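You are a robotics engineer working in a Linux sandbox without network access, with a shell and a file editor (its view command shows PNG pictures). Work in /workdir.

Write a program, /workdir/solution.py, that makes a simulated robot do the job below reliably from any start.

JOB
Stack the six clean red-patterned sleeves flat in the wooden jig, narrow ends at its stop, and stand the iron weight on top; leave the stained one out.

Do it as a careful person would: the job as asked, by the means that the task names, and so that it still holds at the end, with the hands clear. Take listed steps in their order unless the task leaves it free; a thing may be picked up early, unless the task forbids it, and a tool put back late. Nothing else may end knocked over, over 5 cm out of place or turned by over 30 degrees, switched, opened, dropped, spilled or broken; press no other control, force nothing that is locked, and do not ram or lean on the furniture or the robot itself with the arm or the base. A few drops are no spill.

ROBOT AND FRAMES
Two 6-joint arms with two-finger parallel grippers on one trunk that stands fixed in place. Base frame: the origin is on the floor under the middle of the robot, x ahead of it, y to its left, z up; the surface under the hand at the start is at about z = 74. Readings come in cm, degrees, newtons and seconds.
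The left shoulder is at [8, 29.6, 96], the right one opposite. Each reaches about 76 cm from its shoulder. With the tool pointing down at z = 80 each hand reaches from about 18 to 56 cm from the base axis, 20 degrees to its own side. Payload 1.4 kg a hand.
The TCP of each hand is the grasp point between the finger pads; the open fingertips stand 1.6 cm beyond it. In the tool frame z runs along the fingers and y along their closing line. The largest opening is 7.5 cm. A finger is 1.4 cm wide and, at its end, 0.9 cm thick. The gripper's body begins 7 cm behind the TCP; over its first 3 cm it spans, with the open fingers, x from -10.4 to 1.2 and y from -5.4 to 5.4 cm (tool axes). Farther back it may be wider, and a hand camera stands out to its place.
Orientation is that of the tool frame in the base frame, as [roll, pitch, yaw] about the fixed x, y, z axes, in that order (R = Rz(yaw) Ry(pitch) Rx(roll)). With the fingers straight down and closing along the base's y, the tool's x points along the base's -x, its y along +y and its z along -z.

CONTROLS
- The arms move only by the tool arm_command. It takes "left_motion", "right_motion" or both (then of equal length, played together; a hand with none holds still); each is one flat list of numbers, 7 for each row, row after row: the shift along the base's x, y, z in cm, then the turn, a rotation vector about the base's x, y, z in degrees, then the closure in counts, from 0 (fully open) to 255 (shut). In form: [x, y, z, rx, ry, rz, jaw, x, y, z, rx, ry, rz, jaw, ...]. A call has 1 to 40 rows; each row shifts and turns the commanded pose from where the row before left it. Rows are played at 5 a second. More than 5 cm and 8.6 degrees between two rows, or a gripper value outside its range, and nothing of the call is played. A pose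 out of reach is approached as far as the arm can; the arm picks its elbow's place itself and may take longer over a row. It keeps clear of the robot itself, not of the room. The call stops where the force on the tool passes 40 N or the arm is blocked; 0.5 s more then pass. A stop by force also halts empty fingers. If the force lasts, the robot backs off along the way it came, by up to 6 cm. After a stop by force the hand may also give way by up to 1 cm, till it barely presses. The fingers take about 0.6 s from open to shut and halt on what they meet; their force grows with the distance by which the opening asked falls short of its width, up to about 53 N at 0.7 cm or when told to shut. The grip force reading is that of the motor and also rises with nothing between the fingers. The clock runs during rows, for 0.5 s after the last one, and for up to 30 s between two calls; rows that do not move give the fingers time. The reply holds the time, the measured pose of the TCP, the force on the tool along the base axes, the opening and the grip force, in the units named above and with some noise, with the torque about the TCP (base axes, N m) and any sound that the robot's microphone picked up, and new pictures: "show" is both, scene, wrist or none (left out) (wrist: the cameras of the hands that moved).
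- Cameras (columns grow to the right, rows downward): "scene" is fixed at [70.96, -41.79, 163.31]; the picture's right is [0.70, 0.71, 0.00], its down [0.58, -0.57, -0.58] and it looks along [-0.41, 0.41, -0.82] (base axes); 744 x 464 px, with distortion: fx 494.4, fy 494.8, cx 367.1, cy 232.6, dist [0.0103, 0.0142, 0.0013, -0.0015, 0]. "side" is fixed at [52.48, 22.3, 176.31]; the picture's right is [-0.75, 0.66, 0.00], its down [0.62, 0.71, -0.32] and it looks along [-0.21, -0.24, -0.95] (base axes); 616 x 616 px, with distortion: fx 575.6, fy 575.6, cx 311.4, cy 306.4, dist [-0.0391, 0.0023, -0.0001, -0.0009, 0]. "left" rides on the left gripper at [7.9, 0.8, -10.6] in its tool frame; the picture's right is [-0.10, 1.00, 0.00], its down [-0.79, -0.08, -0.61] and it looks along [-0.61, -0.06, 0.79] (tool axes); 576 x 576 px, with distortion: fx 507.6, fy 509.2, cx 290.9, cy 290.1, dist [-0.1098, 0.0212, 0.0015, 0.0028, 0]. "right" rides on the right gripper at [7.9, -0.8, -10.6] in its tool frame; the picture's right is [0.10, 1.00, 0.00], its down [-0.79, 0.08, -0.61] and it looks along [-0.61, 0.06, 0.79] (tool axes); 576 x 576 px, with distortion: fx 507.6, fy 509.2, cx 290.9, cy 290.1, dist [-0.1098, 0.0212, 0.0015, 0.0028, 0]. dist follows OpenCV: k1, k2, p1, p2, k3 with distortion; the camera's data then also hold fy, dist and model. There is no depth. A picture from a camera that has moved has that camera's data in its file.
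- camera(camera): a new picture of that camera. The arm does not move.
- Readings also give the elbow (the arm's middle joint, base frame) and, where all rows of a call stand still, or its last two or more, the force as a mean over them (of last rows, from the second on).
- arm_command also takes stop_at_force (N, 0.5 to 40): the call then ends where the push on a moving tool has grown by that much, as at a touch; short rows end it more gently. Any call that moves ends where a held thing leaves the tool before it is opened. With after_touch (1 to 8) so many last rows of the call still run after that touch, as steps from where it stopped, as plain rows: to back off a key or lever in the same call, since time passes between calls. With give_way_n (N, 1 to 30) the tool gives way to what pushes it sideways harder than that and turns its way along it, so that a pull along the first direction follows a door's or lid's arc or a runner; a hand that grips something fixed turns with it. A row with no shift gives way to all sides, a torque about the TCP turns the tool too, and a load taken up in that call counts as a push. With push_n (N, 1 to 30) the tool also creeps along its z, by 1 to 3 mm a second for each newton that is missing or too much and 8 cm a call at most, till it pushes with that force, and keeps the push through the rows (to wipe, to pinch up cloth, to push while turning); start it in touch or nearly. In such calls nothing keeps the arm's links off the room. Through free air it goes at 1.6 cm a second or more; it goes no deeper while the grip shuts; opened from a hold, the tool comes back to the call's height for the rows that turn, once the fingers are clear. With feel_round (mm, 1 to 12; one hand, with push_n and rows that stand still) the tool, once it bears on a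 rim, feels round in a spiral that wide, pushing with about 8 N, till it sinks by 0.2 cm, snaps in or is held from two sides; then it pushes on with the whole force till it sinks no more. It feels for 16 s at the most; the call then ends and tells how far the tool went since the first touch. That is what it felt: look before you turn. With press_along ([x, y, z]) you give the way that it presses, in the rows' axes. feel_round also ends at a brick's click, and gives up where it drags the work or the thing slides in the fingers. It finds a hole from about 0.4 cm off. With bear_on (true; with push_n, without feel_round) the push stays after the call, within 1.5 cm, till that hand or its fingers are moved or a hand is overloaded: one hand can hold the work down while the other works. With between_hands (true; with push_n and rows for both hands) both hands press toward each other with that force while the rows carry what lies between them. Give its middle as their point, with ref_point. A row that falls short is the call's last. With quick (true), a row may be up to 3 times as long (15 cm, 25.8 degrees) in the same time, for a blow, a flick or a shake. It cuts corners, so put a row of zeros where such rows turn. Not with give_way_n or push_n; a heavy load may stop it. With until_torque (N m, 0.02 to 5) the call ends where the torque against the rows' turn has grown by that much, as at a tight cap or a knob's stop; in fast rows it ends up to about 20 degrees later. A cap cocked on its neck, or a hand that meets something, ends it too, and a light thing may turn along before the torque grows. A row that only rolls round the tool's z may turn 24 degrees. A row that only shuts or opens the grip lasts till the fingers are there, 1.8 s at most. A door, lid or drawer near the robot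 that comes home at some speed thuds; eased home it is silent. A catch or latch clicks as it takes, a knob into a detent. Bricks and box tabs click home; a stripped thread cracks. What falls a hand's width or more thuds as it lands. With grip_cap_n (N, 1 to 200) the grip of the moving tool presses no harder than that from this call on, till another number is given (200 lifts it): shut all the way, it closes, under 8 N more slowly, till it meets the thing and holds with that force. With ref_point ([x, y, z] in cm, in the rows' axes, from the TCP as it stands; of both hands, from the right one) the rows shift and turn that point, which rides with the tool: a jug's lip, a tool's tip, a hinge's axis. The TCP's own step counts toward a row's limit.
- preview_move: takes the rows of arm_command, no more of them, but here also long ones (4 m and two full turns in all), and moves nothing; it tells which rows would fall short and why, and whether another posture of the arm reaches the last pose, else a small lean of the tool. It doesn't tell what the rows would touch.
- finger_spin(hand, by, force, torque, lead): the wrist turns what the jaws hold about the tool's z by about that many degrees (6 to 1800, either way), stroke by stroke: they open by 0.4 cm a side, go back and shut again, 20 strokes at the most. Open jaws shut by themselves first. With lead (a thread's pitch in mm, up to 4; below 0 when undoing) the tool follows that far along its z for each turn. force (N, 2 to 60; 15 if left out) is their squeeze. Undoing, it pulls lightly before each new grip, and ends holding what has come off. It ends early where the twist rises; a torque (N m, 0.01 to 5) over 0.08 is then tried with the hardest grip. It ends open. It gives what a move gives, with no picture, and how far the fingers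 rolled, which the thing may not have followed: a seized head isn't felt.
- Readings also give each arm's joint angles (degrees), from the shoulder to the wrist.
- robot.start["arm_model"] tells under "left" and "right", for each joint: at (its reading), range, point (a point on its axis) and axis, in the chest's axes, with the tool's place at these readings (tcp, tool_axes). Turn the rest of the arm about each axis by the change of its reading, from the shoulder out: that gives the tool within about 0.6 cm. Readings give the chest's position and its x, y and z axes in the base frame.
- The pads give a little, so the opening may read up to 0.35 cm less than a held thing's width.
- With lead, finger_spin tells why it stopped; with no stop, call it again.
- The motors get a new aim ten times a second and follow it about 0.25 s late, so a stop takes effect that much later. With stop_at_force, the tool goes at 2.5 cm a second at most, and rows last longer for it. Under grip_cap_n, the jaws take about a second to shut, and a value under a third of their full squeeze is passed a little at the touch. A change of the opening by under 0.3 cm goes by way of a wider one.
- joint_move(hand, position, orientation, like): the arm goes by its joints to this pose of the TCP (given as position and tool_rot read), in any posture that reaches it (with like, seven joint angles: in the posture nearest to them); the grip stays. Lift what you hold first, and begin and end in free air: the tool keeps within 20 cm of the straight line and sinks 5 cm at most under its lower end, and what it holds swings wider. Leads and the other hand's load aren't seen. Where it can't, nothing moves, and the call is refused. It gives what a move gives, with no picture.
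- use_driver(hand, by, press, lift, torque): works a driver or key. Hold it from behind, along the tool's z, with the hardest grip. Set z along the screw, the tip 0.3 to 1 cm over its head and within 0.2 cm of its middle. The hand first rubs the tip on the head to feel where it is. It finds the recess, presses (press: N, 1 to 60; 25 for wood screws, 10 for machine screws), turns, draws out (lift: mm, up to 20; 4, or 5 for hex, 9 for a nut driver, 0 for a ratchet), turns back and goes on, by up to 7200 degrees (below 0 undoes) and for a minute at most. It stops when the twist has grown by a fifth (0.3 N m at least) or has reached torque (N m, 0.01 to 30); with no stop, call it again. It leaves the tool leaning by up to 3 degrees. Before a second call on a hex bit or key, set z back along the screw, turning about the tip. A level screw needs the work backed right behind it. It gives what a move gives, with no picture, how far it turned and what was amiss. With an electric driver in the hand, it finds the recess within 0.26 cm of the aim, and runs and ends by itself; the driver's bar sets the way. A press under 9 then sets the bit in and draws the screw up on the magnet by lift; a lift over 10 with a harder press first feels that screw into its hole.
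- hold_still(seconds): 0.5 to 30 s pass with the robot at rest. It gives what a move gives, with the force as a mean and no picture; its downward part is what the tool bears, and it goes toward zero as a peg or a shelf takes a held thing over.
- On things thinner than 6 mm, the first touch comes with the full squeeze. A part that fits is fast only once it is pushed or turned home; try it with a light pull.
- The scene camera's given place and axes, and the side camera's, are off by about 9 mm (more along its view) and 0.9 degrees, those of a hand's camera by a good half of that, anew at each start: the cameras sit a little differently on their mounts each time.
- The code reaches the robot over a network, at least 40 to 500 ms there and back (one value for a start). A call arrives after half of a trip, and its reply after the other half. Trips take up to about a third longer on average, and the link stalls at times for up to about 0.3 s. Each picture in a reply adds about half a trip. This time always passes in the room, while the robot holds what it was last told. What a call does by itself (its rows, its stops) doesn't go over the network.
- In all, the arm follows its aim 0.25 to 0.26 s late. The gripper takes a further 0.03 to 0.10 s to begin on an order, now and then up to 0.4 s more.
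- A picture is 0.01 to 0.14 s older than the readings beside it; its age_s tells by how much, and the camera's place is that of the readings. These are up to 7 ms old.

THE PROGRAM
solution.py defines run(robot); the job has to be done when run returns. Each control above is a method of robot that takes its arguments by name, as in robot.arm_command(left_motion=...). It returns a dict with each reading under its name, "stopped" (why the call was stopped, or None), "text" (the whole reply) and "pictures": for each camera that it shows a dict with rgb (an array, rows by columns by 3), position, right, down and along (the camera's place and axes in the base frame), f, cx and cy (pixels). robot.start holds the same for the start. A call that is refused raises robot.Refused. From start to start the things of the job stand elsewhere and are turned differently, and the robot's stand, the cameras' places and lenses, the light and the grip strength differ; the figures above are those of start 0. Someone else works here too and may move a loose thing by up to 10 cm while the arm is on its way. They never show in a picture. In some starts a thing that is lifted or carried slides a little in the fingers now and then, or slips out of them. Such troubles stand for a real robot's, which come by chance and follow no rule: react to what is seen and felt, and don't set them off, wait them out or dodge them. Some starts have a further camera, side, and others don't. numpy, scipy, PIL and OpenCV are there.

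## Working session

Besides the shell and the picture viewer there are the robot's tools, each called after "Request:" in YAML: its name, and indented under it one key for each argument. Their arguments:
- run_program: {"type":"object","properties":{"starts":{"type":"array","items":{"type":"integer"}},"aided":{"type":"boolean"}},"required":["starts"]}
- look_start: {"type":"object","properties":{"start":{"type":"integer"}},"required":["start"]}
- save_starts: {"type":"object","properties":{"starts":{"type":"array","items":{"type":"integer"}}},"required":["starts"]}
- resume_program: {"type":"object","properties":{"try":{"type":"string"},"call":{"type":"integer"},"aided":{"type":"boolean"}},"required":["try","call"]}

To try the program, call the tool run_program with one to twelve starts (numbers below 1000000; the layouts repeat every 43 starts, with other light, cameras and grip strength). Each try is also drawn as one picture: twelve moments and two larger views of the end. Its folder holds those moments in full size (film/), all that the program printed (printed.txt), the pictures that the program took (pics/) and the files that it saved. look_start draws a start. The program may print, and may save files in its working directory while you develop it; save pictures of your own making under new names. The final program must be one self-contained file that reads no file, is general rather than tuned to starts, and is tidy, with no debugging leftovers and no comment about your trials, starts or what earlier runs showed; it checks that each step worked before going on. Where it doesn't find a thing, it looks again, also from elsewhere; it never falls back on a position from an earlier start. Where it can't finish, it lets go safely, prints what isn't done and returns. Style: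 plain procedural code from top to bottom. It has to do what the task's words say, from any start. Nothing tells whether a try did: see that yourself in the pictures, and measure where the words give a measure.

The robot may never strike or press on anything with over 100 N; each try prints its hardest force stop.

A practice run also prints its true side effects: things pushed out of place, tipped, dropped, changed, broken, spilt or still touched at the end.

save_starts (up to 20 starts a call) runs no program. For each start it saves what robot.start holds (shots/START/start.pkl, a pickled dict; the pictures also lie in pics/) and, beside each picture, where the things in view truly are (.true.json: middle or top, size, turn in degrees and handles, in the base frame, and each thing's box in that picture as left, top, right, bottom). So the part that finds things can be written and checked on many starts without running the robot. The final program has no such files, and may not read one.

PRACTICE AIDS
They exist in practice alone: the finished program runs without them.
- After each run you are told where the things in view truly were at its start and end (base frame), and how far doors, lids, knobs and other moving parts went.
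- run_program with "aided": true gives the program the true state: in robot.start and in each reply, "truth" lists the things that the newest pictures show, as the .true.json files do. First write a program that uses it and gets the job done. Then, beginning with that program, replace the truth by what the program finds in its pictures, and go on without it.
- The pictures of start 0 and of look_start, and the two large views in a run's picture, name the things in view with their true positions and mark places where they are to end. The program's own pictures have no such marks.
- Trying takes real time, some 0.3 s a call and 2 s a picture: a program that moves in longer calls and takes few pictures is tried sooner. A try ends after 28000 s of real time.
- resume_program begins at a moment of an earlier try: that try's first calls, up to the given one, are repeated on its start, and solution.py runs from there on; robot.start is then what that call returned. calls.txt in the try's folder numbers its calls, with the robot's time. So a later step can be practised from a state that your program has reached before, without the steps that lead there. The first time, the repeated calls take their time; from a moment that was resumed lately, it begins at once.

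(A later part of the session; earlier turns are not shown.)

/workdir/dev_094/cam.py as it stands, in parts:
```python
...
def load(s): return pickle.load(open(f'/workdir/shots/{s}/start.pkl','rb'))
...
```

Request:
run_program:
  starts: [26,69,112,155,25,111,135,143,142,130,98,198]
  aided: true

```text
start 26: the program ran to its end; ended at 77 s after 47 calls; force stops 0; side effects: none; picture: runs/101_start26/film.png
truly, at the start (base frame, cm): red-patterned sleeve middle [43.4, 39.2, 75.0]; red-patterned sleeve middle [43.7, 31.9, 75.0]; red-patterned sleeve middle [44.0, 25.1, 75.0]; red-patterned sleeve middle [43.4, 17.9, 75.0]; red-patterned sleeve middle [44.0, 3.9, 75.0]; red-patterned sleeve middle [43.4, -3.2, 75.0]; round iron weight middle [61.7, -17.9, 76.3], turned -45.0 degrees; red locking key middle [33.5, -37.0, 75.0], turned -83.0 degrees; steel printing frame middle [36.0, -54.5, 74.9], turned -90.0 degrees; red locking key middle [41.5, -37.0, 75.0], turned -98.0 degrees; stained red-patterned sleeve middle [43.7, 11.1, 75.0]; spit picture block middle [52.8, -41.5, 75.2], turned -2.0 degrees; letter r block middle [52.8, -48.0, 75.2], turned -96.0 degrees; letter a block middle [52.8, -35.0, 75.2], turned -87.0 degrees; letter a block middle [60.5, -46.1, 75.2], turned 88.0 degrees; letter o block middle [60.5, -40.6, 75.2], turned -85.0 degrees
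truly, at the end (base frame, cm): red-patterned sleeve middle [43.4, 39.2, 75.0]; red-patterned sleeve middle [43.7, 31.9, 75.0]; red-patterned sleeve middle [44.0, 25.1, 75.0]; red-patterned sleeve middle [43.4, 17.9, 75.0]; red-patterned sleeve middle [43.9, -20.2, 75.8]; red-patterned sleeve middle [43.9, -19.8, 75.2]; round iron weight middle [61.7, -17.9, 76.3], turned -45.0 degrees; red locking key middle [33.5, -37.0, 75.0], turned -83.0 degrees; red locking key middle [41.5, -37.0, 75.0], turned -98.0 degrees; letter a block middle [52.8, -35.0, 75.2], turned -87.0 degrees; spit picture block middle [52.8, -41.5, 75.2], turned -2.0 degrees; letter m block middle [60.5, -35.0, 75.2], turned -94.0 degrees; letter r block middle [52.8, -48.0, 75.2], turned -96.0 degrees; letter o block middle [60.5, -40.6, 75.2], turned -85.0 degrees; steel printing frame middle [36.0, -54.5, 74.9], turned -90.0 degrees; letter a block middle [60.5, -46.1, 75.2], turned 88.0 degrees

start 69: the program ran to its end; ended at 72 s after 46 calls; force stops 0; side effects: none; picture: runs/101_start69/film.png
truly, at the start (base frame, cm): red-patterned sleeve middle [43.4, 39.2, 75.0]; red-patterned sleeve middle [43.7, 31.9, 75.0]; red-patterned sleeve middle [44.0, 25.1, 75.0]; red-patterned sleeve middle [43.4, 17.9, 75.0]; red-patterned sleeve middle [44.0, 3.9, 75.0]; red-patterned sleeve middle [43.4, -3.2, 75.0]; round iron weight middle [61.7, -17.9, 76.3], turned -45.0 degrees; red locking key middle [33.5, -37.0, 75.0], turned -83.0 degrees; steel printing frame middle [36.0, -54.5, 74.9], turned -90.0 degrees; red locking key middle [41.5, -37.0, 75.0], turned -98.0 degrees; stained red-patterned sleeve middle [43.7, 11.1, 75.0]; spit picture block middle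 [52.8, -41.5, 75.2], turned -2.0 degrees; letter r block middle [52.8, -48.0, 75.2], turned -96.0 degrees; letter a block middle [52.8, -35.0, 75.2], turned -87.0 degrees; yellow spacing bar middle [38.5, -72.0, 74.6], turned 2.0 degrees; letter a block middle [60.5, -46.1, 75.2], turned 88.0 degrees
truly, at the end (base frame, cm): red-patterned sleeve middle [43.4, 39.2, 75.0]; red-patterned sleeve middle [43.7, 31.9, 75.0]; red-patterned sleeve middle [44.0, 25.1, 75.0]; red-patterned sleeve middle [43.4, 17.9, 75.0]; red-patterned sleeve middle [43.8, -20.1, 75.3]; red-patterned sleeve middle [43.6, -19.8, 75.2]; round iron weight middle [61.7, -17.9, 76.3], turned -45.0 degrees; red locking key middle [33.5, -37.0, 75.0], turned -83.0 degrees; letter a block middle [52.8, -35.0, 75.2], turned -87.0 degrees; spit picture block middle [52.8, -41.5, 75.2], turned -2.0 degrees; letter m block middle [60.5, -35.0, 75.2], turned -94.0 degrees; letter r block middle [52.8, -48.0, 75.2], turned -96.0 degrees; letter o block middle [60.5, -40.6, 75.2], turned -85.0 degrees; steel printing frame middle [36.0, -54.5, 74.9], turned -90.0 degrees; letter a block middle [60.5, -46.1, 75.2], turned 88.0 degrees; stained red-patterned sleeve middle [43.7, 11.0, 75.0]

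start 112: the program ran to its end; ended at 74 s after 46 calls; force stops 0; side effects: none; picture: runs/101_start112/film.png
truly, at the start (base frame, cm): red-patterned sleeve middle [43.4, 39.2, 75.0]; red-patterned sleeve middle [43.7, 31.9, 75.0]; red-patterned sleeve middle [44.0, 25.1, 75.0]; red-patterned sleeve middle [43.4, 17.9, 75.0]; red-patterned sleeve middle [44.0, 3.9, 75.0]; red-patterned sleeve middle [43.4, -3.2, 75.0]; round iron weight middle [61.7, -17.9, 76.3], turned -45.0 degrees; red locking key middle [33.5, -37.0, 75.0], turned -83.0 degrees; steel printing frame middle [36.0, -54.5, 74.9], turned -90.0 degrees; red locking key middle [41.5, -37.0, 75.0], turned -98.0 degrees; stained red-patterned sleeve middle [43.7, 11.1, 75.0]; spit picture block middle [52.8, -41.5, 75.2], turned -2.0 degrees; letter r block middle [52.8, -48.0, 75.2], turned -96.0 degrees; letter a block middle [52.8, -35.0, 75.2], turned -87.0 degrees; yellow spacing bar middle [38.5, -72.0, 74.6], turned 2.0 degrees; letter a block middle [60.5, -46.1, 75.2], turned 88.0 degrees
truly, at the end (base frame, cm): red-patterned sleeve middle [43.4, 39.2, 75.0]; red-patterned sleeve middle [43.7, 31.9, 75.0]; red-patterned sleeve middle [44.0, 25.0, 75.0]; red-patterned sleeve middle [43.4, 17.9, 75.0]; red-patterned sleeve middle [43.4, -20.0, 75.3]; red-patterned sleeve middle [43.4, -19.8, 75.2]; round iron weight middle [61.7, -17.9, 76.3], turned -45.0 degrees; red locking key middle [33.5, -37.0, 75.0], turned -83.0 degrees; red locking key middle [41.5, -37.0, 75.0], turned -98.0 degrees; letter a block middle [52.8, -35.0, 75.2], turned -87.0 degrees; spit picture block middle [52.8, -41.5, 75.2], turned -2.0 degrees; letter m block middle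 [60.5, -35.0, 75.2], turned -94.0 degrees; letter r block middle [52.8, -48.0, 75.2], turned -96.0 degrees; letter o block middle [60.5, -40.6, 75.2], turned -85.0 degrees; steel printing frame middle [36.0, -54.5, 74.9], turned -90.0 degrees; letter a block middle [60.5, -46.1, 75.2], turned 88.0 degrees

start 155: the program ran to its end; ended at 76 s after 47 calls; force stops 0; side effects: none; picture: runs/101_start155/film.png
truly, at the start (base frame, cm): red-patterned sleeve middle [43.4, 39.2, 75.0]; red-patterned sleeve middle [43.7, 31.9, 75.0]; red-patterned sleeve middle [44.0, 25.1, 75.0]; red-patterned sleeve middle [43.4, 17.9, 75.0]; red-patterned sleeve middle [44.0, 3.9, 75.0]; red-patterned sleeve middle [43.4, -3.2, 75.0]; round iron weight middle [61.7, -17.9, 76.3], turned -45.0 degrees; red locking key middle [33.5, -37.0, 75.0], turned -83.0 degrees; steel printing frame middle [36.0, -54.5, 74.9], turned -90.0 degrees; stained red-patterned sleeve middle [43.7, 11.1, 75.0]; red locking key middle [41.5, -37.0, 75.0], turned -98.0 degrees; spit picture block middle [52.8, -41.5, 75.2], turned -2.0 degrees; letter r block middle [52.8, -48.0, 75.2], turned -96.0 degrees; letter a block middle [52.8, -35.0, 75.2], turned -87.0 degrees; letter a block middle [60.5, -46.1, 75.2], turned 88.0 degrees; letter o block middle [60.5, -40.6, 75.2], turned -85.0 degrees
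truly, at the end (base frame, cm): red-patterned sleeve middle [43.4, 39.2, 75.0]; red-patterned sleeve middle [43.7, 31.9, 75.0]; red-patterned sleeve middle [44.0, 25.1, 75.0]; red-patterned sleeve middle [43.4, 17.9, 75.0]; red-patterned sleeve middle [44.0, -19.9, 75.3]; red-patterned sleeve middle [43.5, -19.7, 75.2]; round iron weight middle [61.7, -17.9, 76.3], turned -45.0 degrees; red locking key middle [33.5, -37.0, 75.0], turned -83.0 degrees; red locking key middle [41.5, -37.0, 75.0], turned -98.0 degrees; letter a block middle [52.8, -35.0, 75.2], turned -87.0 degrees; spit picture block middle [52.8, -41.5, 75.2], turned -2.0 degrees; letter m block middle [60.5, -35.0, 75.2], turned -94.0 degrees; letter r block middle [52.8, -48.0, 75.2], turned -96.0 degrees; letter o block middle [60.5, -40.6, 75.2], turned -85.0 degrees; steel printing frame middle [36.0, -54.5, 74.9], turned -90.0 degrees; letter a block middle [60.5, -46.1, 75.2], turned 88.0 degrees

start 25: the program ran to its end; ended at 92 s after 48 calls; force stops 0; side effects: none; picture: runs/101_start25/film.png
truly, at the start (base frame, cm): red-patterned sleeve middle [43.4, 44.2, 75.0]; red-patterned sleeve middle [43.7, 36.9, 75.0]; red-patterned sleeve middle [44.0, 30.1, 75.0]; red-patterned sleeve middle [43.4, 22.9, 75.0]; red-patterned sleeve middle [44.0, 9.0, 75.0]; red-patterned sleeve middle [43.4, 1.9, 75.0]; round iron weight middle [63.6, -21.0, 76.3], turned 118.0 degrees; red locking key middle [33.5, -32.0, 75.0], turned -83.0 degrees; steel printing frame middle [36.0, -49.5, 74.9], turned -90.0 degrees; red locking key middle [41.5, -32.0, 75.0], turned -98.0 degrees; stained red-patterned sleeve middle [43.7, 16.2, 75.0]; letter r block middle [52.8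, -43.0, 75.2], turned -96.0 degrees; spit picture block middle [52.8, -36.5, 75.2], turned -2.0 degrees; letter a block middle [52.8, -30.0, 75.2], turned -87.0 degrees; yellow spacing bar middle [38.5, -67.0, 74.6], turned 2.0 degrees; letter a block middle [60.5, -41.1, 75.2], turned 88.0 degrees
truly, at the end (base frame, cm): red-patterned sleeve middle [43.4, 44.2, 75.0]; red-patterned sleeve middle [43.7, 36.9, 75.0]; red-patterned sleeve middle [44.0, 30.1, 75.0]; red-patterned sleeve middle [43.4, 22.9, 75.0]; red-patterned sleeve middle [43.5, -14.8, 75.3]; red-patterned sleeve middle [43.6, -14.6, 75.2]; round iron weight middle [63.6, -21.0, 76.3], turned 118.0 degrees; red locking key middle [33.5, -32.0, 75.0], turned -83.0 degrees; red locking key middle [41.5, -32.0, 75.0], turned -98.0 degrees; letter a block middle [52.8, -30.0, 75.2], turned -87.0 degrees; spit picture block middle [52.8, -36.5, 75.2], turned -2.0 degrees; letter m block middle [60.5, -30.0, 75.2], turned -94.0 degrees; letter r block middle [52.8, -43.0, 75.2], turned -96.0 degrees; letter o block middle [60.5, -35.5, 75.2], turned -85.0 degrees; steel printing frame middle [36.0, -49.5, 74.9], turned -90.0 degrees; letter a block middle [60.5, -41.1, 75.2], turned 88.0 degrees

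start 111: the program ran to its end; ended at 82 s after 47 calls; force stops 0; side effects: none; picture: runs/101_start111/film.png
truly, at the start (base frame, cm): red-patterned sleeve middle [43.4, 44.2, 75.0]; red-patterned sleeve middle [43.7, 36.9, 75.0]; red-patterned sleeve middle [44.0, 30.1, 75.0]; red-patterned sleeve middle [43.4, 22.9, 75.0]; red-patterned sleeve middle [44.0, 9.0, 75.0]; red-patterned sleeve middle [43.4, 1.9, 75.0]; round iron weight middle [63.6, -21.0, 76.3], turned 118.0 degrees; stained red-patterned sleeve middle [43.7, 16.2, 75.0]; steel printing frame middle [36.0, -49.5, 74.9], turned -90.0 degrees; red locking key middle [33.5, -32.0, 75.0], turned -83.0 degrees; red locking key middle [41.5, -32.0, 75.0], turned -98.0 degrees; letter r block middle [52.8, -43.0, 75.2], turned -96.0 degrees; spit picture block middle [52.8, -36.5, 75.2], turned -2.0 degrees; letter a block middle [52.8, -30.0, 75.2], turned -87.0 degrees; yellow spacing bar middle [38.5, -67.0, 74.6], turned 2.0 degrees; letter a block middle [60.5, -41.1, 75.2], turned 88.0 degrees
truly, at the end (base frame, cm): red-patterned sleeve middle [43.4, 44.2, 75.0]; red-patterned sleeve middle [43.7, 36.9, 75.0]; red-patterned sleeve middle [44.0, 30.1, 75.0]; red-patterned sleeve middle [43.4, 22.9, 75.0]; red-patterned sleeve middle [43.4, -14.9, 75.3]; red-patterned sleeve middle [43.4, -14.5, 75.2]; round iron weight middle [63.6, -21.0, 76.3], turned 118.0 degrees; red locking key middle [33.5, -32.0, 75.0], turned -83.0 degrees; red locking key middle [41.5, -32.0, 75.0], turned -98.0 degrees; letter a block middle [52.8, -30.0, 75.2], turned -87.0 degrees; spit picture block middle [52.8, -36.5, 75.2], turned -2.0 degrees; letter m block middle [60.5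, -30.0, 75.2], turned -94.0 degrees; letter r block middle [52.8, -43.0, 75.2], turned -96.0 degrees; letter o block middle [60.5, -35.5, 75.2], turned -85.0 degrees; steel printing frame middle [36.0, -49.5, 74.9], turned -90.0 degrees; letter a block middle [60.5, -41.1, 75.2], turned 88.0 degrees

start 135: the program ran to its end; ended at 93 s after 46 calls; force stops 0; side effects: none; picture: runs/101_start135/film.png
truly, at the start (base frame, cm): red-patterned sleeve middle [38.4, 39.2, 75.0]; red-patterned sleeve middle [38.7, 31.9, 75.0]; red-patterned sleeve middle [39.0, 25.1, 75.0]; red-patterned sleeve middle [38.4, 17.9, 75.0]; red-patterned sleeve middle [39.0, 4.0, 75.0]; red-patterned sleeve middle [38.4, -3.1, 75.0]; round iron weight middle [63.2, -19.2, 76.3], turned -78.0 degrees; red locking key middle [28.5, -37.0, 75.0], turned -83.0 degrees; steel printing frame middle [31.0, -54.5, 74.9], turned -90.0 degrees; red locking key middle [36.5, -37.0, 75.0], turned -98.0 degrees; spit picture block middle [47.8, -41.5, 75.2], turned -2.0 degrees; letter r block middle [47.8, -48.0, 75.2], turned -96.0 degrees; stained red-patterned sleeve middle [38.7, 11.2, 75.0]; letter a block middle [47.8, -35.0, 75.2], turned -87.0 degrees; letter a block middle [55.5, -46.1, 75.2], turned 88.0 degrees; letter o block middle [55.5, -40.5, 75.2], turned -85.0 degrees
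truly, at the end (base frame, cm): red-patterned sleeve middle [38.4, 39.2, 75.0]; red-patterned sleeve middle [38.7, 31.9, 75.0]; red-patterned sleeve middle [39.0, 25.1, 75.0]; red-patterned sleeve middle [38.4, 17.9, 75.0]; red-patterned sleeve middle [38.7, -19.9, 75.3]; red-patterned sleeve middle [38.5, -19.3, 75.2]; round iron weight middle [63.2, -19.2, 76.3], turned -78.0 degrees; red locking key middle [28.5, -37.0, 75.0], turned -83.0 degrees; red locking key middle [36.5, -37.0, 75.0], turned -98.0 degrees; letter a block middle [47.8, -35.0, 75.2], turned -87.0 degrees; spit picture block middle [47.8, -41.5, 75.2], turned -2.0 degrees; letter m block middle [55.5, -35.0, 75.2], turned -94.0 degrees; letter o block middle [55.5, -40.5, 75.2], turned -85.0 degrees; letter r block middle [47.8, -48.0, 75.2], turned -96.0 degrees; steel printing frame middle [31.0, -54.5, 74.9], turned -90.0 degrees; stained red-patterned sleeve middle [38.7, 11.4, 75.0]

start 143: the program ran to its end; ended at 81 s after 47 calls; force stops 0; side effects: none; picture: runs/101_start143/film.png
truly, at the start (base frame, cm): red-patterned sleeve middle [38.4, 44.2, 75.0]; red-patterned sleeve middle [38.7, 36.9, 75.0]; red-patterned sleeve middle [39.0, 30.1, 75.0]; red-patterned sleeve middle [38.4, 22.9, 75.0]; red-patterned sleeve middle [39.0, 9.0, 75.0]; red-patterned sleeve middle [38.4, 1.9, 75.0]; round iron weight middle [66.6, -4.7, 76.3], turned -130.0 degrees; red locking key middle [28.5, -32.0, 75.0], turned -83.0 degrees; steel printing frame middle [31.0, -49.5, 74.9], turned -90.0 degrees; red locking key middle [36.5, -32.0, 75.0], turned -98.0 degrees; stained red-patterned sleeve middle [38.7, 16.2, 75.0]; letter r block middle [47.8,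 -43.0, 75.2], turned -96.0 degrees; spit picture block middle [47.8, -36.5, 75.2], turned -2.0 degrees; letter a block middle [47.8, -30.0, 75.2], turned -87.0 degrees; letter a block middle [55.5, -41.1, 75.2], turned 88.0 degrees; letter o block middle [55.5, -35.5, 75.2], turned -85.0 degrees
truly, at the end (base frame, cm): red-patterned sleeve middle [38.4, 44.2, 75.0]; red-patterned sleeve middle [38.7, 36.9, 75.0]; red-patterned sleeve middle [39.0, 30.1, 75.0]; red-patterned sleeve middle [38.4, 22.9, 75.0]; red-patterned sleeve middle [39.3, -15.1, 75.3]; red-patterned sleeve middle [38.6, -14.7, 75.2]; round iron weight middle [66.6, -4.7, 76.3], turned -130.0 degrees; red locking key middle [28.5, -32.0, 75.0], turned -83.0 degrees; red locking key middle [36.5, -32.0, 75.0], turned -98.0 degrees; letter a block middle [47.8, -30.0, 75.2], turned -87.0 degrees; spit picture block middle [47.8, -36.5, 75.2], turned -2.0 degrees; letter m block middle [55.5, -30.0, 75.2], turned -94.0 degrees; letter o block middle [55.5, -35.5, 75.2], turned -85.0 degrees; steel printing frame middle [31.0, -49.5, 74.9], turned -90.0 degrees; stained red-patterned sleeve middle [38.7, 16.0, 75.0]

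start 142: the program ran to its end; ended at 80 s after 47 calls; force stops 0; side effects: none; picture: runs/101_start142/film.png
truly, at the start (base frame, cm): red-patterned sleeve middle [43.4, 49.2, 75.0]; red-patterned sleeve middle [43.7, 41.9, 75.0]; red-patterned sleeve middle [44.0, 35.1, 75.0]; red-patterned sleeve middle [43.4, 27.9, 75.0]; red-patterned sleeve middle [44.0, 14.0, 75.0]; red-patterned sleeve middle [43.4, 6.9, 75.0]; round iron weight middle [64.6, 9.7, 76.3], turned 29.0 degrees; steel printing frame middle [36.0, -44.5, 74.9], turned -90.0 degrees; red locking key middle [33.5, -27.0, 75.0], turned -83.0 degrees; red locking key middle [41.5, -27.0, 75.0], turned -98.0 degrees; letter r block middle [52.8, -38.0, 75.2], turned -96.0 degrees; stained red-patterned sleeve middle [43.7, 21.2, 75.0]; spit picture block middle [52.8, -31.5, 75.2], turned -2.0 degrees; letter a block middle [52.8, -25.0, 75.2], turned -87.0 degrees; yellow spacing bar middle [38.5, -62.0, 74.6], turned 2.0 degrees; letter a block middle [60.5, -36.1, 75.2], turned 88.0 degrees
truly, at the end (base frame, cm): red-patterned sleeve middle [43.4, 49.2, 75.0]; red-patterned sleeve middle [43.7, 41.9, 75.0]; red-patterned sleeve middle [44.0, 35.1, 75.0]; red-patterned sleeve middle [43.4, 27.9, 75.0]; red-patterned sleeve middle [43.7, -10.2, 75.9]; red-patterned sleeve middle [43.6, -9.3, 75.2]; round iron weight middle [64.6, 9.7, 76.3], turned 29.0 degrees; red locking key middle [33.5, -27.0, 75.0], turned -83.0 degrees; red locking key middle [41.5, -27.0, 75.0], turned -98.0 degrees; letter a block middle [52.8, -25.0, 75.2], turned -87.0 degrees; spit picture block middle [52.8, -31.5, 75.2], turned -2.0 degrees; letter m block middle [60.5,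 -25.0, 75.2], turned -94.0 degrees; letter r block middle [52.8, -38.0, 75.2], turned -96.0 degrees; letter o block middle [60.5, -30.5, 75.2], turned -85.0 degrees; steel printing frame middle [36.0, -44.5, 74.9], turned -90.0 degrees; letter a block middle [60.5, -36.1, 75.2], turned 88.0 degrees

start 130: the program ran to its end; ended at 80 s after 47 calls; force stops 0; side effects: none; picture: runs/101_start130/film.png
truly, at the start (base frame, cm): red-patterned sleeve middle [43.4, 39.2, 75.0]; red-patterned sleeve middle [43.7, 31.9, 75.0]; red-patterned sleeve middle [44.0, 25.1, 75.0]; red-patterned sleeve middle [43.4, 17.9, 75.0]; red-patterned sleeve middle [44.0, 3.9, 75.0]; red-patterned sleeve middle [43.4, -3.2, 75.0]; round iron weight middle [63.7, -15.8, 76.3], turned -60.0 degrees; red locking key middle [33.5, -37.0, 75.0], turned -83.0 degrees; stained red-patterned sleeve middle [43.7, 11.1, 75.0]; steel printing frame middle [36.0, -54.5, 74.9], turned -90.0 degrees; red locking key middle [41.5, -37.0, 75.0], turned -98.0 degrees; spit picture block middle [52.8, -41.5, 75.2], turned -2.0 degrees; letter r block middle [52.8, -48.0, 75.2], turned -96.0 degrees; letter a block middle [52.8, -35.0, 75.2], turned -87.0 degrees; yellow spacing bar middle [38.5, -72.0, 74.6], turned 2.0 degrees; letter a block middle [60.5, -46.1, 75.2], turned 88.0 degrees
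truly, at the end (base frame, cm): red-patterned sleeve middle [43.4, 39.2, 75.0]; red-patterned sleeve middle [43.7, 31.9, 75.0]; red-patterned sleeve middle [44.0, 25.1, 75.0]; red-patterned sleeve middle [43.4, 17.9, 75.0]; red-patterned sleeve middle [43.5, -19.8, 75.3]; red-patterned sleeve middle [43.6, -19.6, 75.2]; round iron weight middle [63.7, -15.8, 76.3], turned -60.0 degrees; red locking key middle [33.5, -37.0, 75.0], turned -83.0 degrees; red locking key middle [41.5, -37.0, 75.0], turned -98.0 degrees; letter a block middle [52.8, -35.0, 75.2], turned -87.0 degrees; spit picture block middle [52.8, -41.5, 75.2], turned -2.0 degrees; letter m block middle [60.5, -35.0, 75.2], turned -94.0 degrees; letter r block middle [52.8, -48.0, 75.2], turned -96.0 degrees; letter o block middle [60.5, -40.6, 75.2], turned -85.0 degrees; steel printing frame middle [36.0, -54.5, 74.9], turned -90.0 degrees; letter a block middle [60.5, -46.1, 75.2], turned 88.0 degrees

start 98: the program ran to its end; ended at 87 s after 46 calls; force stops 0; side effects: none; picture: runs/101_start98/film.png
truly, at the start (base frame, cm): red-patterned sleeve middle [33.4, 34.2, 75.0]; red-patterned sleeve middle [33.7, 26.9, 75.0]; red-patterned sleeve middle [34.0, 20.1, 75.0]; red-patterned sleeve middle [33.4, 12.9, 75.0]; red-patterned sleeve middle [34.0, -1.1, 75.0]; red-patterned sleeve middle [33.4, -8.2, 75.0]; round iron weight middle [59.0, -15.3, 76.3], turned -180.0 degrees; red locking key middle [23.5, -42.0, 75.0], turned -83.0 degrees; red locking key middle [31.5, -42.0, 75.0], turned -98.0 degrees; stained red-patterned sleeve middle [33.7, 6.1, 75.0]; steel printing frame middle [26.0, -59.5, 74.9], turned -90.0 degrees; spit picture block middle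 [42.8, -46.5, 75.2], turned -2.0 degrees; letter a block middle [42.8, -40.0, 75.2], turned -87.0 degrees; letter r block middle [42.8, -53.0, 75.2], turned -96.0 degrees; letter o block middle [50.5, -45.6, 75.2], turned -85.0 degrees; letter m block middle [50.5, -40.0, 75.2], turned -94.0 degrees
truly, at the end (base frame, cm): red-patterned sleeve middle [33.4, 34.2, 75.0]; red-patterned sleeve middle [33.7, 26.9, 75.0]; red-patterned sleeve middle [34.0, 20.1, 75.0]; red-patterned sleeve middle [33.4, 12.9, 75.0]; red-patterned sleeve middle [33.4, -25.0, 75.3]; red-patterned sleeve middle [33.7, -24.4, 75.2]; round iron weight middle [59.0, -15.3, 76.3], turned -180.0 degrees; red locking key middle [31.5, -42.0, 75.0], turned -98.0 degrees; letter a block middle [42.8, -40.0, 75.2], turned -87.0 degrees; spit picture block middle [42.8, -46.5, 75.2], turned -2.0 degrees; letter m block middle [50.5, -40.0, 75.2], turned -94.0 degrees; letter r block middle [42.8, -53.0, 75.2], turned -96.0 degrees; letter o block middle [50.5, -45.6, 75.2], turned -85.0 degrees; steel printing frame middle [26.0, -59.5, 74.9], turned -90.0 degrees; stained red-patterned sleeve middle [33.7, 6.3, 75.0]; letter a block middle [50.5, -51.1, 75.2], turned 88.0 degrees

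start 198: the program ran to its end; ended at 75 s after 46 calls; force stops 0; side effects: none; picture: runs/101_start198/film.png
truly, at the start (base frame, cm): red-patterned sleeve middle [43.4, 39.2, 75.0]; red-patterned sleeve middle [43.7, 31.9, 75.0]; red-patterned sleeve middle [44.0, 25.1, 75.0]; red-patterned sleeve middle [43.4, 17.9, 75.0]; red-patterned sleeve middle [44.0, 4.0, 75.0]; red-patterned sleeve middle [43.4, -3.1, 75.0]; round iron weight middle [61.7, -17.9, 76.3], turned -45.0 degrees; red locking key middle [33.5, -37.0, 75.0], turned -83.0 degrees; steel printing frame middle [36.0, -54.5, 74.9], turned -90.0 degrees; red locking key middle [41.5, -37.0, 75.0], turned -98.0 degrees; stained red-patterned sleeve middle [43.7, 11.2, 75.0]; spit picture block middle [52.8, -41.5, 75.2], turned -2.0 degrees; letter r block middle [52.8, -48.0, 75.2], turned -96.0 degrees; letter a block middle [52.8, -35.0, 75.2], turned -87.0 degrees; yellow spacing bar middle [38.5, -72.0, 74.6], turned 2.0 degrees; letter a block middle [60.5, -46.1, 75.2], turned 88.0 degrees
truly, at the end (base frame, cm): red-patterned sleeve middle [43.4, 39.2, 75.0]; red-patterned sleeve middle [43.7, 31.9, 75.0]; red-patterned sleeve middle [44.0, 25.1, 75.0]; red-patterned sleeve middle [43.4, 17.9, 75.0]; red-patterned sleeve middle [43.9, -20.0, 75.3]; red-patterned sleeve middle [43.5, -19.7, 75.2]; round iron weight middle [61.7, -17.9, 76.3], turned -45.0 degrees; red locking key middle [33.5, -37.0, 75.0], turned -83.0 degrees; red locking key middle [41.5, -37.0, 75.0], turned -98.0 degrees; letter a block middle [52.8, -35.0, 75.2], turned -87.0 degrees; spit picture block middle [52.8, -41.5, 75.2], turned -2.0 degrees; letter m block middle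 [60.5, -35.0, 75.2], turned -94.0 degrees; letter r block middle [52.8, -48.0, 75.2], turned -96.0 degrees; letter o block middle [60.5, -40.5, 75.2], turned -85.0 degrees; steel printing frame middle [36.0, -54.5, 74.9], turned -90.0 degrees; letter a block middle [60.5, -46.1, 75.2], turned 88.0 degrees
```

```bash
cd /workdir; grep -h "CWD\|no counter" runs/101_start26/log.txt; grep "st_laid" runs/101_*/log.txt | sed 's/runs.101_//; s/.log.txt: *HELD st_laid//' | sort -k2,2; cat > dev/ktiles.py <<'EOF'
import glob,sys,cv2,numpy as np,os
fs=sorted([f for p in sys.argv[1:] for f in glob.glob('/workdir/runs/'+p+'/k?_*.jpg')],key=lambda f:os.path.basename(f)[3:]+f)
t=[]
for f in fs:
    im=cv2.resize(cv2.imread(f)[:,40:260],(150,272)); cv2.putText(im,f.split('start')[-1][:-4],(1,12),0,0.42,(255,0,0),1); t.append(im)
n=12; t+=[np.zeros_like(t[0])]*(-len(t)%n)
cv2.imwrite('/workdir/dev/a.png',np.vstack([np.hstack(t[i:i+n]) for i in range(0,len(t),n)]))
EOF
python3 dev/ktiles.py '101_*'
```

```text
CWD /workdir/runs/101_start26
start111 endfirst tip [15.4 -7.6  5.2] NN [-0.1 -2.9  0.2] NF [-0.   2.7  0.2] WN [26.6 -6.3  0.2] WF [26.8  5.7  0.2] C [13.6 -0.2  0.2] top 0.3
start112 endfirst tip [15.2 -7.4  5.1] NN [-0.1 -3.3  0.2] NF [-0.1  2.3  0.2] WN [26.6 -6.4  0.2] WF [26.6  5.6  0.2] C [13.6 -0.4  0.2] top 0.3
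start135 endfirst tip [15.4 -7.4  5.1] NN [-0.  -2.3  0.2] NF [0.1 3.3 0.2] WN [26.6 -6.2  0.2] WF [27.   5.8  0.2] C [13.7  0.1  0.2] top 0.3
start143 endfirst tip [15.  -7.5  5.2] NN [ 0.8 -3.4  0.3] NF [0.8 2.2 0.3] WN [27.6 -6.6  0.3] WF [27.6  5.4  0.3] C [14.4 -0.6  0.3] top 0.5
start198 endfirst tip [15.2 -7.7  5.4] NN [ 0.4 -3.4  0.3] NF [0.4 2.2 0.3] WN [27.2 -6.5  0.4] WF [27.2  5.5  0.3] C [14.  -0.5  0.3] top 0.5
start69 endfirst tip [14.5 -7.4  5.2] NN [ 0.3 -3.4  0.3] NF [0.3 2.2 0.3] WN [27.  -6.6  0.3] WF [27.   5.4  0.3] C [14.  -0.6  0.3] top 0.4
start111 farpush tip [15.2 -7.6  5.2] NN [-0.1 -3.2  0.3] NF [-0.1  2.4  0.3] WN [26.6 -6.5  0.3] WF [26.8  5.5  0.3] C [13.6 -0.4  0.3] top 0.3
start112 farpush tip [15.1 -7.6  5.1] NN [-0.1 -3.3  0.3] NF [-0.1  2.3  0.3] WN [26.6 -6.5  0.3] WF [26.6  5.5  0.3] C [13.6 -0.5  0.3] top 0.3
start135 farpush tip [15.1 -7.4  5.1] NN [ 0.1 -3.1  0.3] NF [0.2 2.5 0.3] WN [26.9 -6.5  0.3] WF [27.   5.5  0.3] C [13.9 -0.4  0.3] top 0.4
start143 farpush tip [15.4 -7.5  5.2] NN [ 0.2 -3.2  0.2] NF [0.1 2.4 0.2] WN [27.  -5.9  0.2] WF [26.8  6.1  0.2] C [13.8 -0.2  0.2] top 0.3
start198 farpush tip [15.5 -7.5  5.1] NN [-0.  -3.1  0.2] NF [-0.1  2.5  0.2] WN [26.8 -6.1  0.2] WF [26.6  5.9  0.2] C [13.6 -0.2  0.2] top 0.4
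start69 farpush tip [15.2 -7.3  5.4] NN [-0.  -2.9  0.2] NF [0.1 2.7 0.2] WN [26.8 -6.5  0.2] WF [27.   5.5  0.2] C [13.8 -0.3  0.2] top 0.3
start130 inside tip [15.1 -7.6  5.2] NN [ 0.1 -2.6  0.2] NF [0.3 3.  0.2] WN [26.8 -6.5  0.2] WF [27.   5.4  0.2] C [13.9 -0.2  0.2] top 0.3
start142 inside tip [15.4 -7.5  5. ] NN [ 0.1 -2.6  0.2] NF [0.1 3.  0.2] WN [26.9 -5.8  0.2] WF [26.9  6.2  0.2] C [13.8  0.2  0.2] top 0.3
start155 inside tip [15.1 -7.3  5.1] NN [ 0.5 -3.1  0.3] NF [0.6 2.5 0.3] WN [27.3 -6.5  0.3] WF [27.4  5.5  0.3] C [14.2 -0.4  0.3] top 0.4
start25 inside tip [15.4 -7.4  5. ] NN [ 0.2 -2.7  0.2] NF [0.3 2.9 0.2] WN [26.9 -6.5  0.2] WF [27.   5.5  0.2] C [13.9 -0.2  0.2] top 0.3
start26 inside tip [15.1 -7.5  5.1] NN [ 0.3 -3.2  0.7] NF [0.5 2.4 0.3] WN [27.  -6.8  3. ] WF [27.4  4.8  0.3] C [14.  -0.7  0.8] top 3.0
start98 inside tip [14.8 -7.5  5. ] NN [-0.1 -3.3  0.3] NF [-0.1  2.3  0.3] WN [26.6 -6.5  0.4] WF [26.6  5.5  0.3] C [13.6 -0.5  0.3] top 0.5
start130 shake tip [14.6 -7.5  5.1] NN [-0.1 -2.9  0.3] NF [-0.   2.7  0.3] WN [26.6 -6.5  0.3] WF [26.8  5.5  0.3] C [13.7 -0.3  0.3] top 0.4
start142 shake tip [15.7 -7.5  5.6] NN [ 0.1 -3.   0.7] NF [0.3 2.6 0.3] WN [26.6 -7.   2.9] WF [27.2  4.7  0.3] C [13.9 -0.7  0.9] top 2.9
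start155 shake tip [15.3 -7.4  5.2] NN [ 0.2 -3.4  0.2] NF [0.1 2.2 0.2] WN [27.  -6.   0.2] WF [26.8  6.   0.2] C [13.8 -0.3  0.2] top 0.4
start25 shake tip [15.  -7.7  5.2] NN [-0.1 -2.9  0.3] NF [-0.   2.7  0.3] WN [26.6 -6.4  0.3] WF [26.8  5.6  0.3] C [13.7 -0.3  0.3] top 0.3
start26 shake tip [15.3 -7.6  5.1] NN [ 0.5 -2.8  0.2] NF [0.6 2.8 0.2] WN [27.2 -6.6  0.2] WF [27.4  5.4  0.2] C [14.3 -0.3  0.2] top 0.3
start98 shake tip [15.4 -7.5  5. ] NN [ 0.5 -2.9  0.2] NF [0.4 2.7 0.2] WN [27.3 -5.9  0.3] WF [27.2  6.1  0.2] C [14.   0.   0.3] top 0.5
```

View /workdir/dev/a.png

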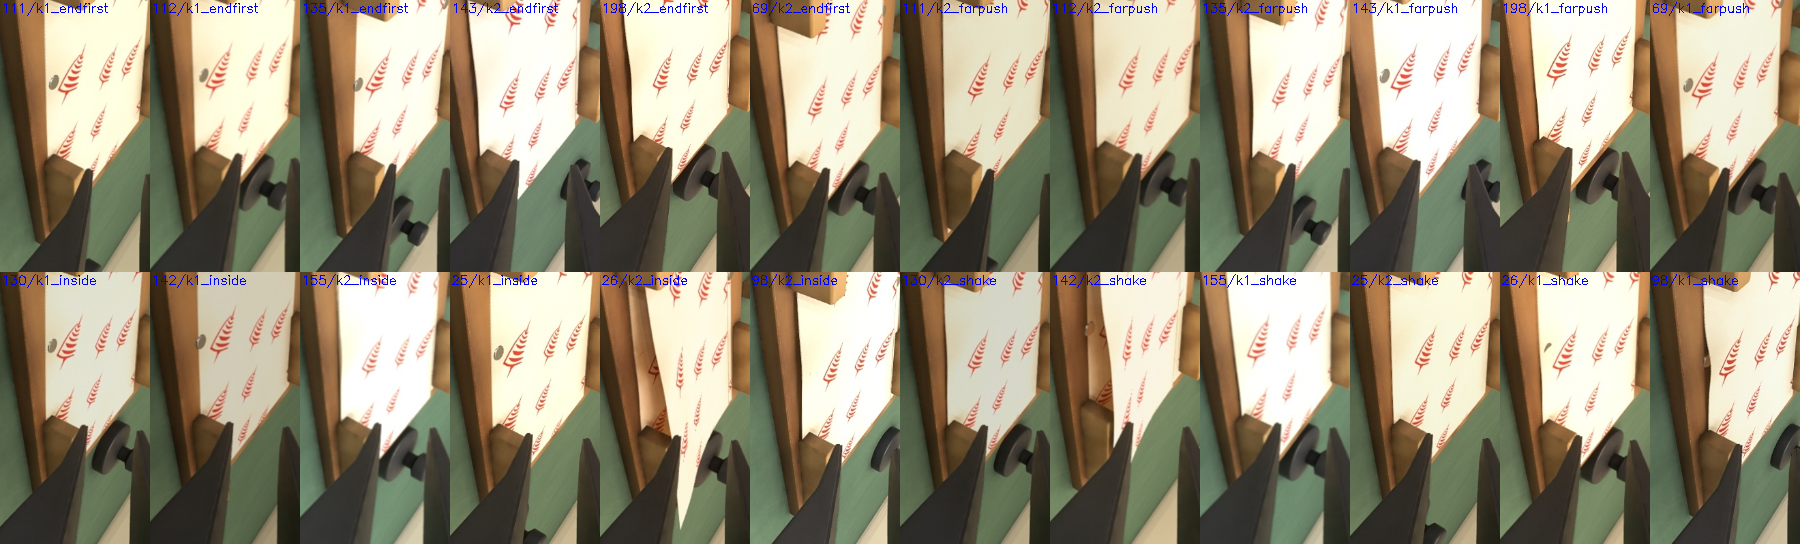

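```bash
cd /workdir && ls runs/087_start111 runs/087_start111/film | head -120 | tr '\n' ' '; ls runs/087_start111/pics | tail -8; cat runs/087_start111/printed.txt | tail -5; python3 - <<'EOF'
import pickle
rows=pickle.load(open('/workdir/dev/crease_rows.pkl','rb')); print(len(rows))
EOF
python3 dev/creases.py '087_*' '088_*' '094_*' '098_*'
```

```text
runs/087_start111: calls.txt d01.pkl d02.pkl d03.pkl d04.pkl d05.pkl d06.pkl d07.pkl d08.pkl d09.pkl d10.pkl d11.pkl d12.pkl d13.pkl d14.pkl d15.pkl d16.pkl d17.pkl d18.pkl d19.pkl d20.pkl d21.pkl d22.pkl d23.pkl d24.pkl d25.pkl d26.pkl d27.pkl d28.pkl d29.pkl d30.pkl d31.pkl d32.pkl d33.pkl d34.pkl d35.pkl d36.pkl d37.pkl d38.pkl d39.pkl d40.pkl d41.pkl d42.pkl d43.pkl d44.pkl d45.pkl d46.pkl d47.pkl d48.pkl d49.pkl d50.pkl film film.png log.txt pics printed.txt solution.py v01_sleeve0.jpg v02_check.jpg v03_stop.jpg v04_sleeve1.jpg v05_check.jpg v06_stop.jpg v07_sleeve2.jpg v08_sleeve2.jpg v09_sleeve2.jpg v10_sleeve2.jpg v11_sleeve3.jpg v12_sleeve3.jpg v13_sleeve3.jpg v14_check.jpg v15_stop.jpg v16_sleeve4.jpg v17_sleeve4.jpg v18_sleeve4.jpg v19_sleeve4.jpg v20_check.jpg v21_stop.jpg v22_sleeve5.jpg v23_sleeve5.jpg v24_sleeve5.jpg v25_sleeve5.jpg v26_sleeve5.jpg v27_check.jpg v28_stop.jpg v29_sleeve6.jpg v30_sleeve6.jpg v31_sleeve6.jpg v32_sleeve6.jpg v33_sleeve6.jpg v34_sleeve6.jpg v35_check.jpg v36_stop.jpg v37_sleeve2.jpg v38_sleeve2.jpg v39_sleeve2.jpg v40_weight.jpg v41_goal.jpg v42_weight.jpg v43_weight.jpg v44_weight.jpg  runs/087_start111/film: 00_0s.png 01_23s.png 02_55s.png 03_79s.png 04_103s.png 05_131s.png 06_182s.png 07_227s.png 08_281s.png 09_353s.png 10_461s.png 11_514s.png 296_right.json
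296_right.png
298_right.json
298_right.png
299_right.json
299_right.png
319_scene.json
319_scene.png
0
260
```

```bash
cd /workdir && python3 - <<'EOF'
import cv2,numpy as np
a=cv2.imread('runs/087_start111/film.png'); print(a.shape)
b=cv2.imread('runs/087_start112/film.png')
h=a.shape[0]
cv2.imwrite('dev/a.png',np.vstack([a[int(h*0.55):],b[int(h*0.55):]]))
EOF
```

```text
(1000, 1280, 3)
```

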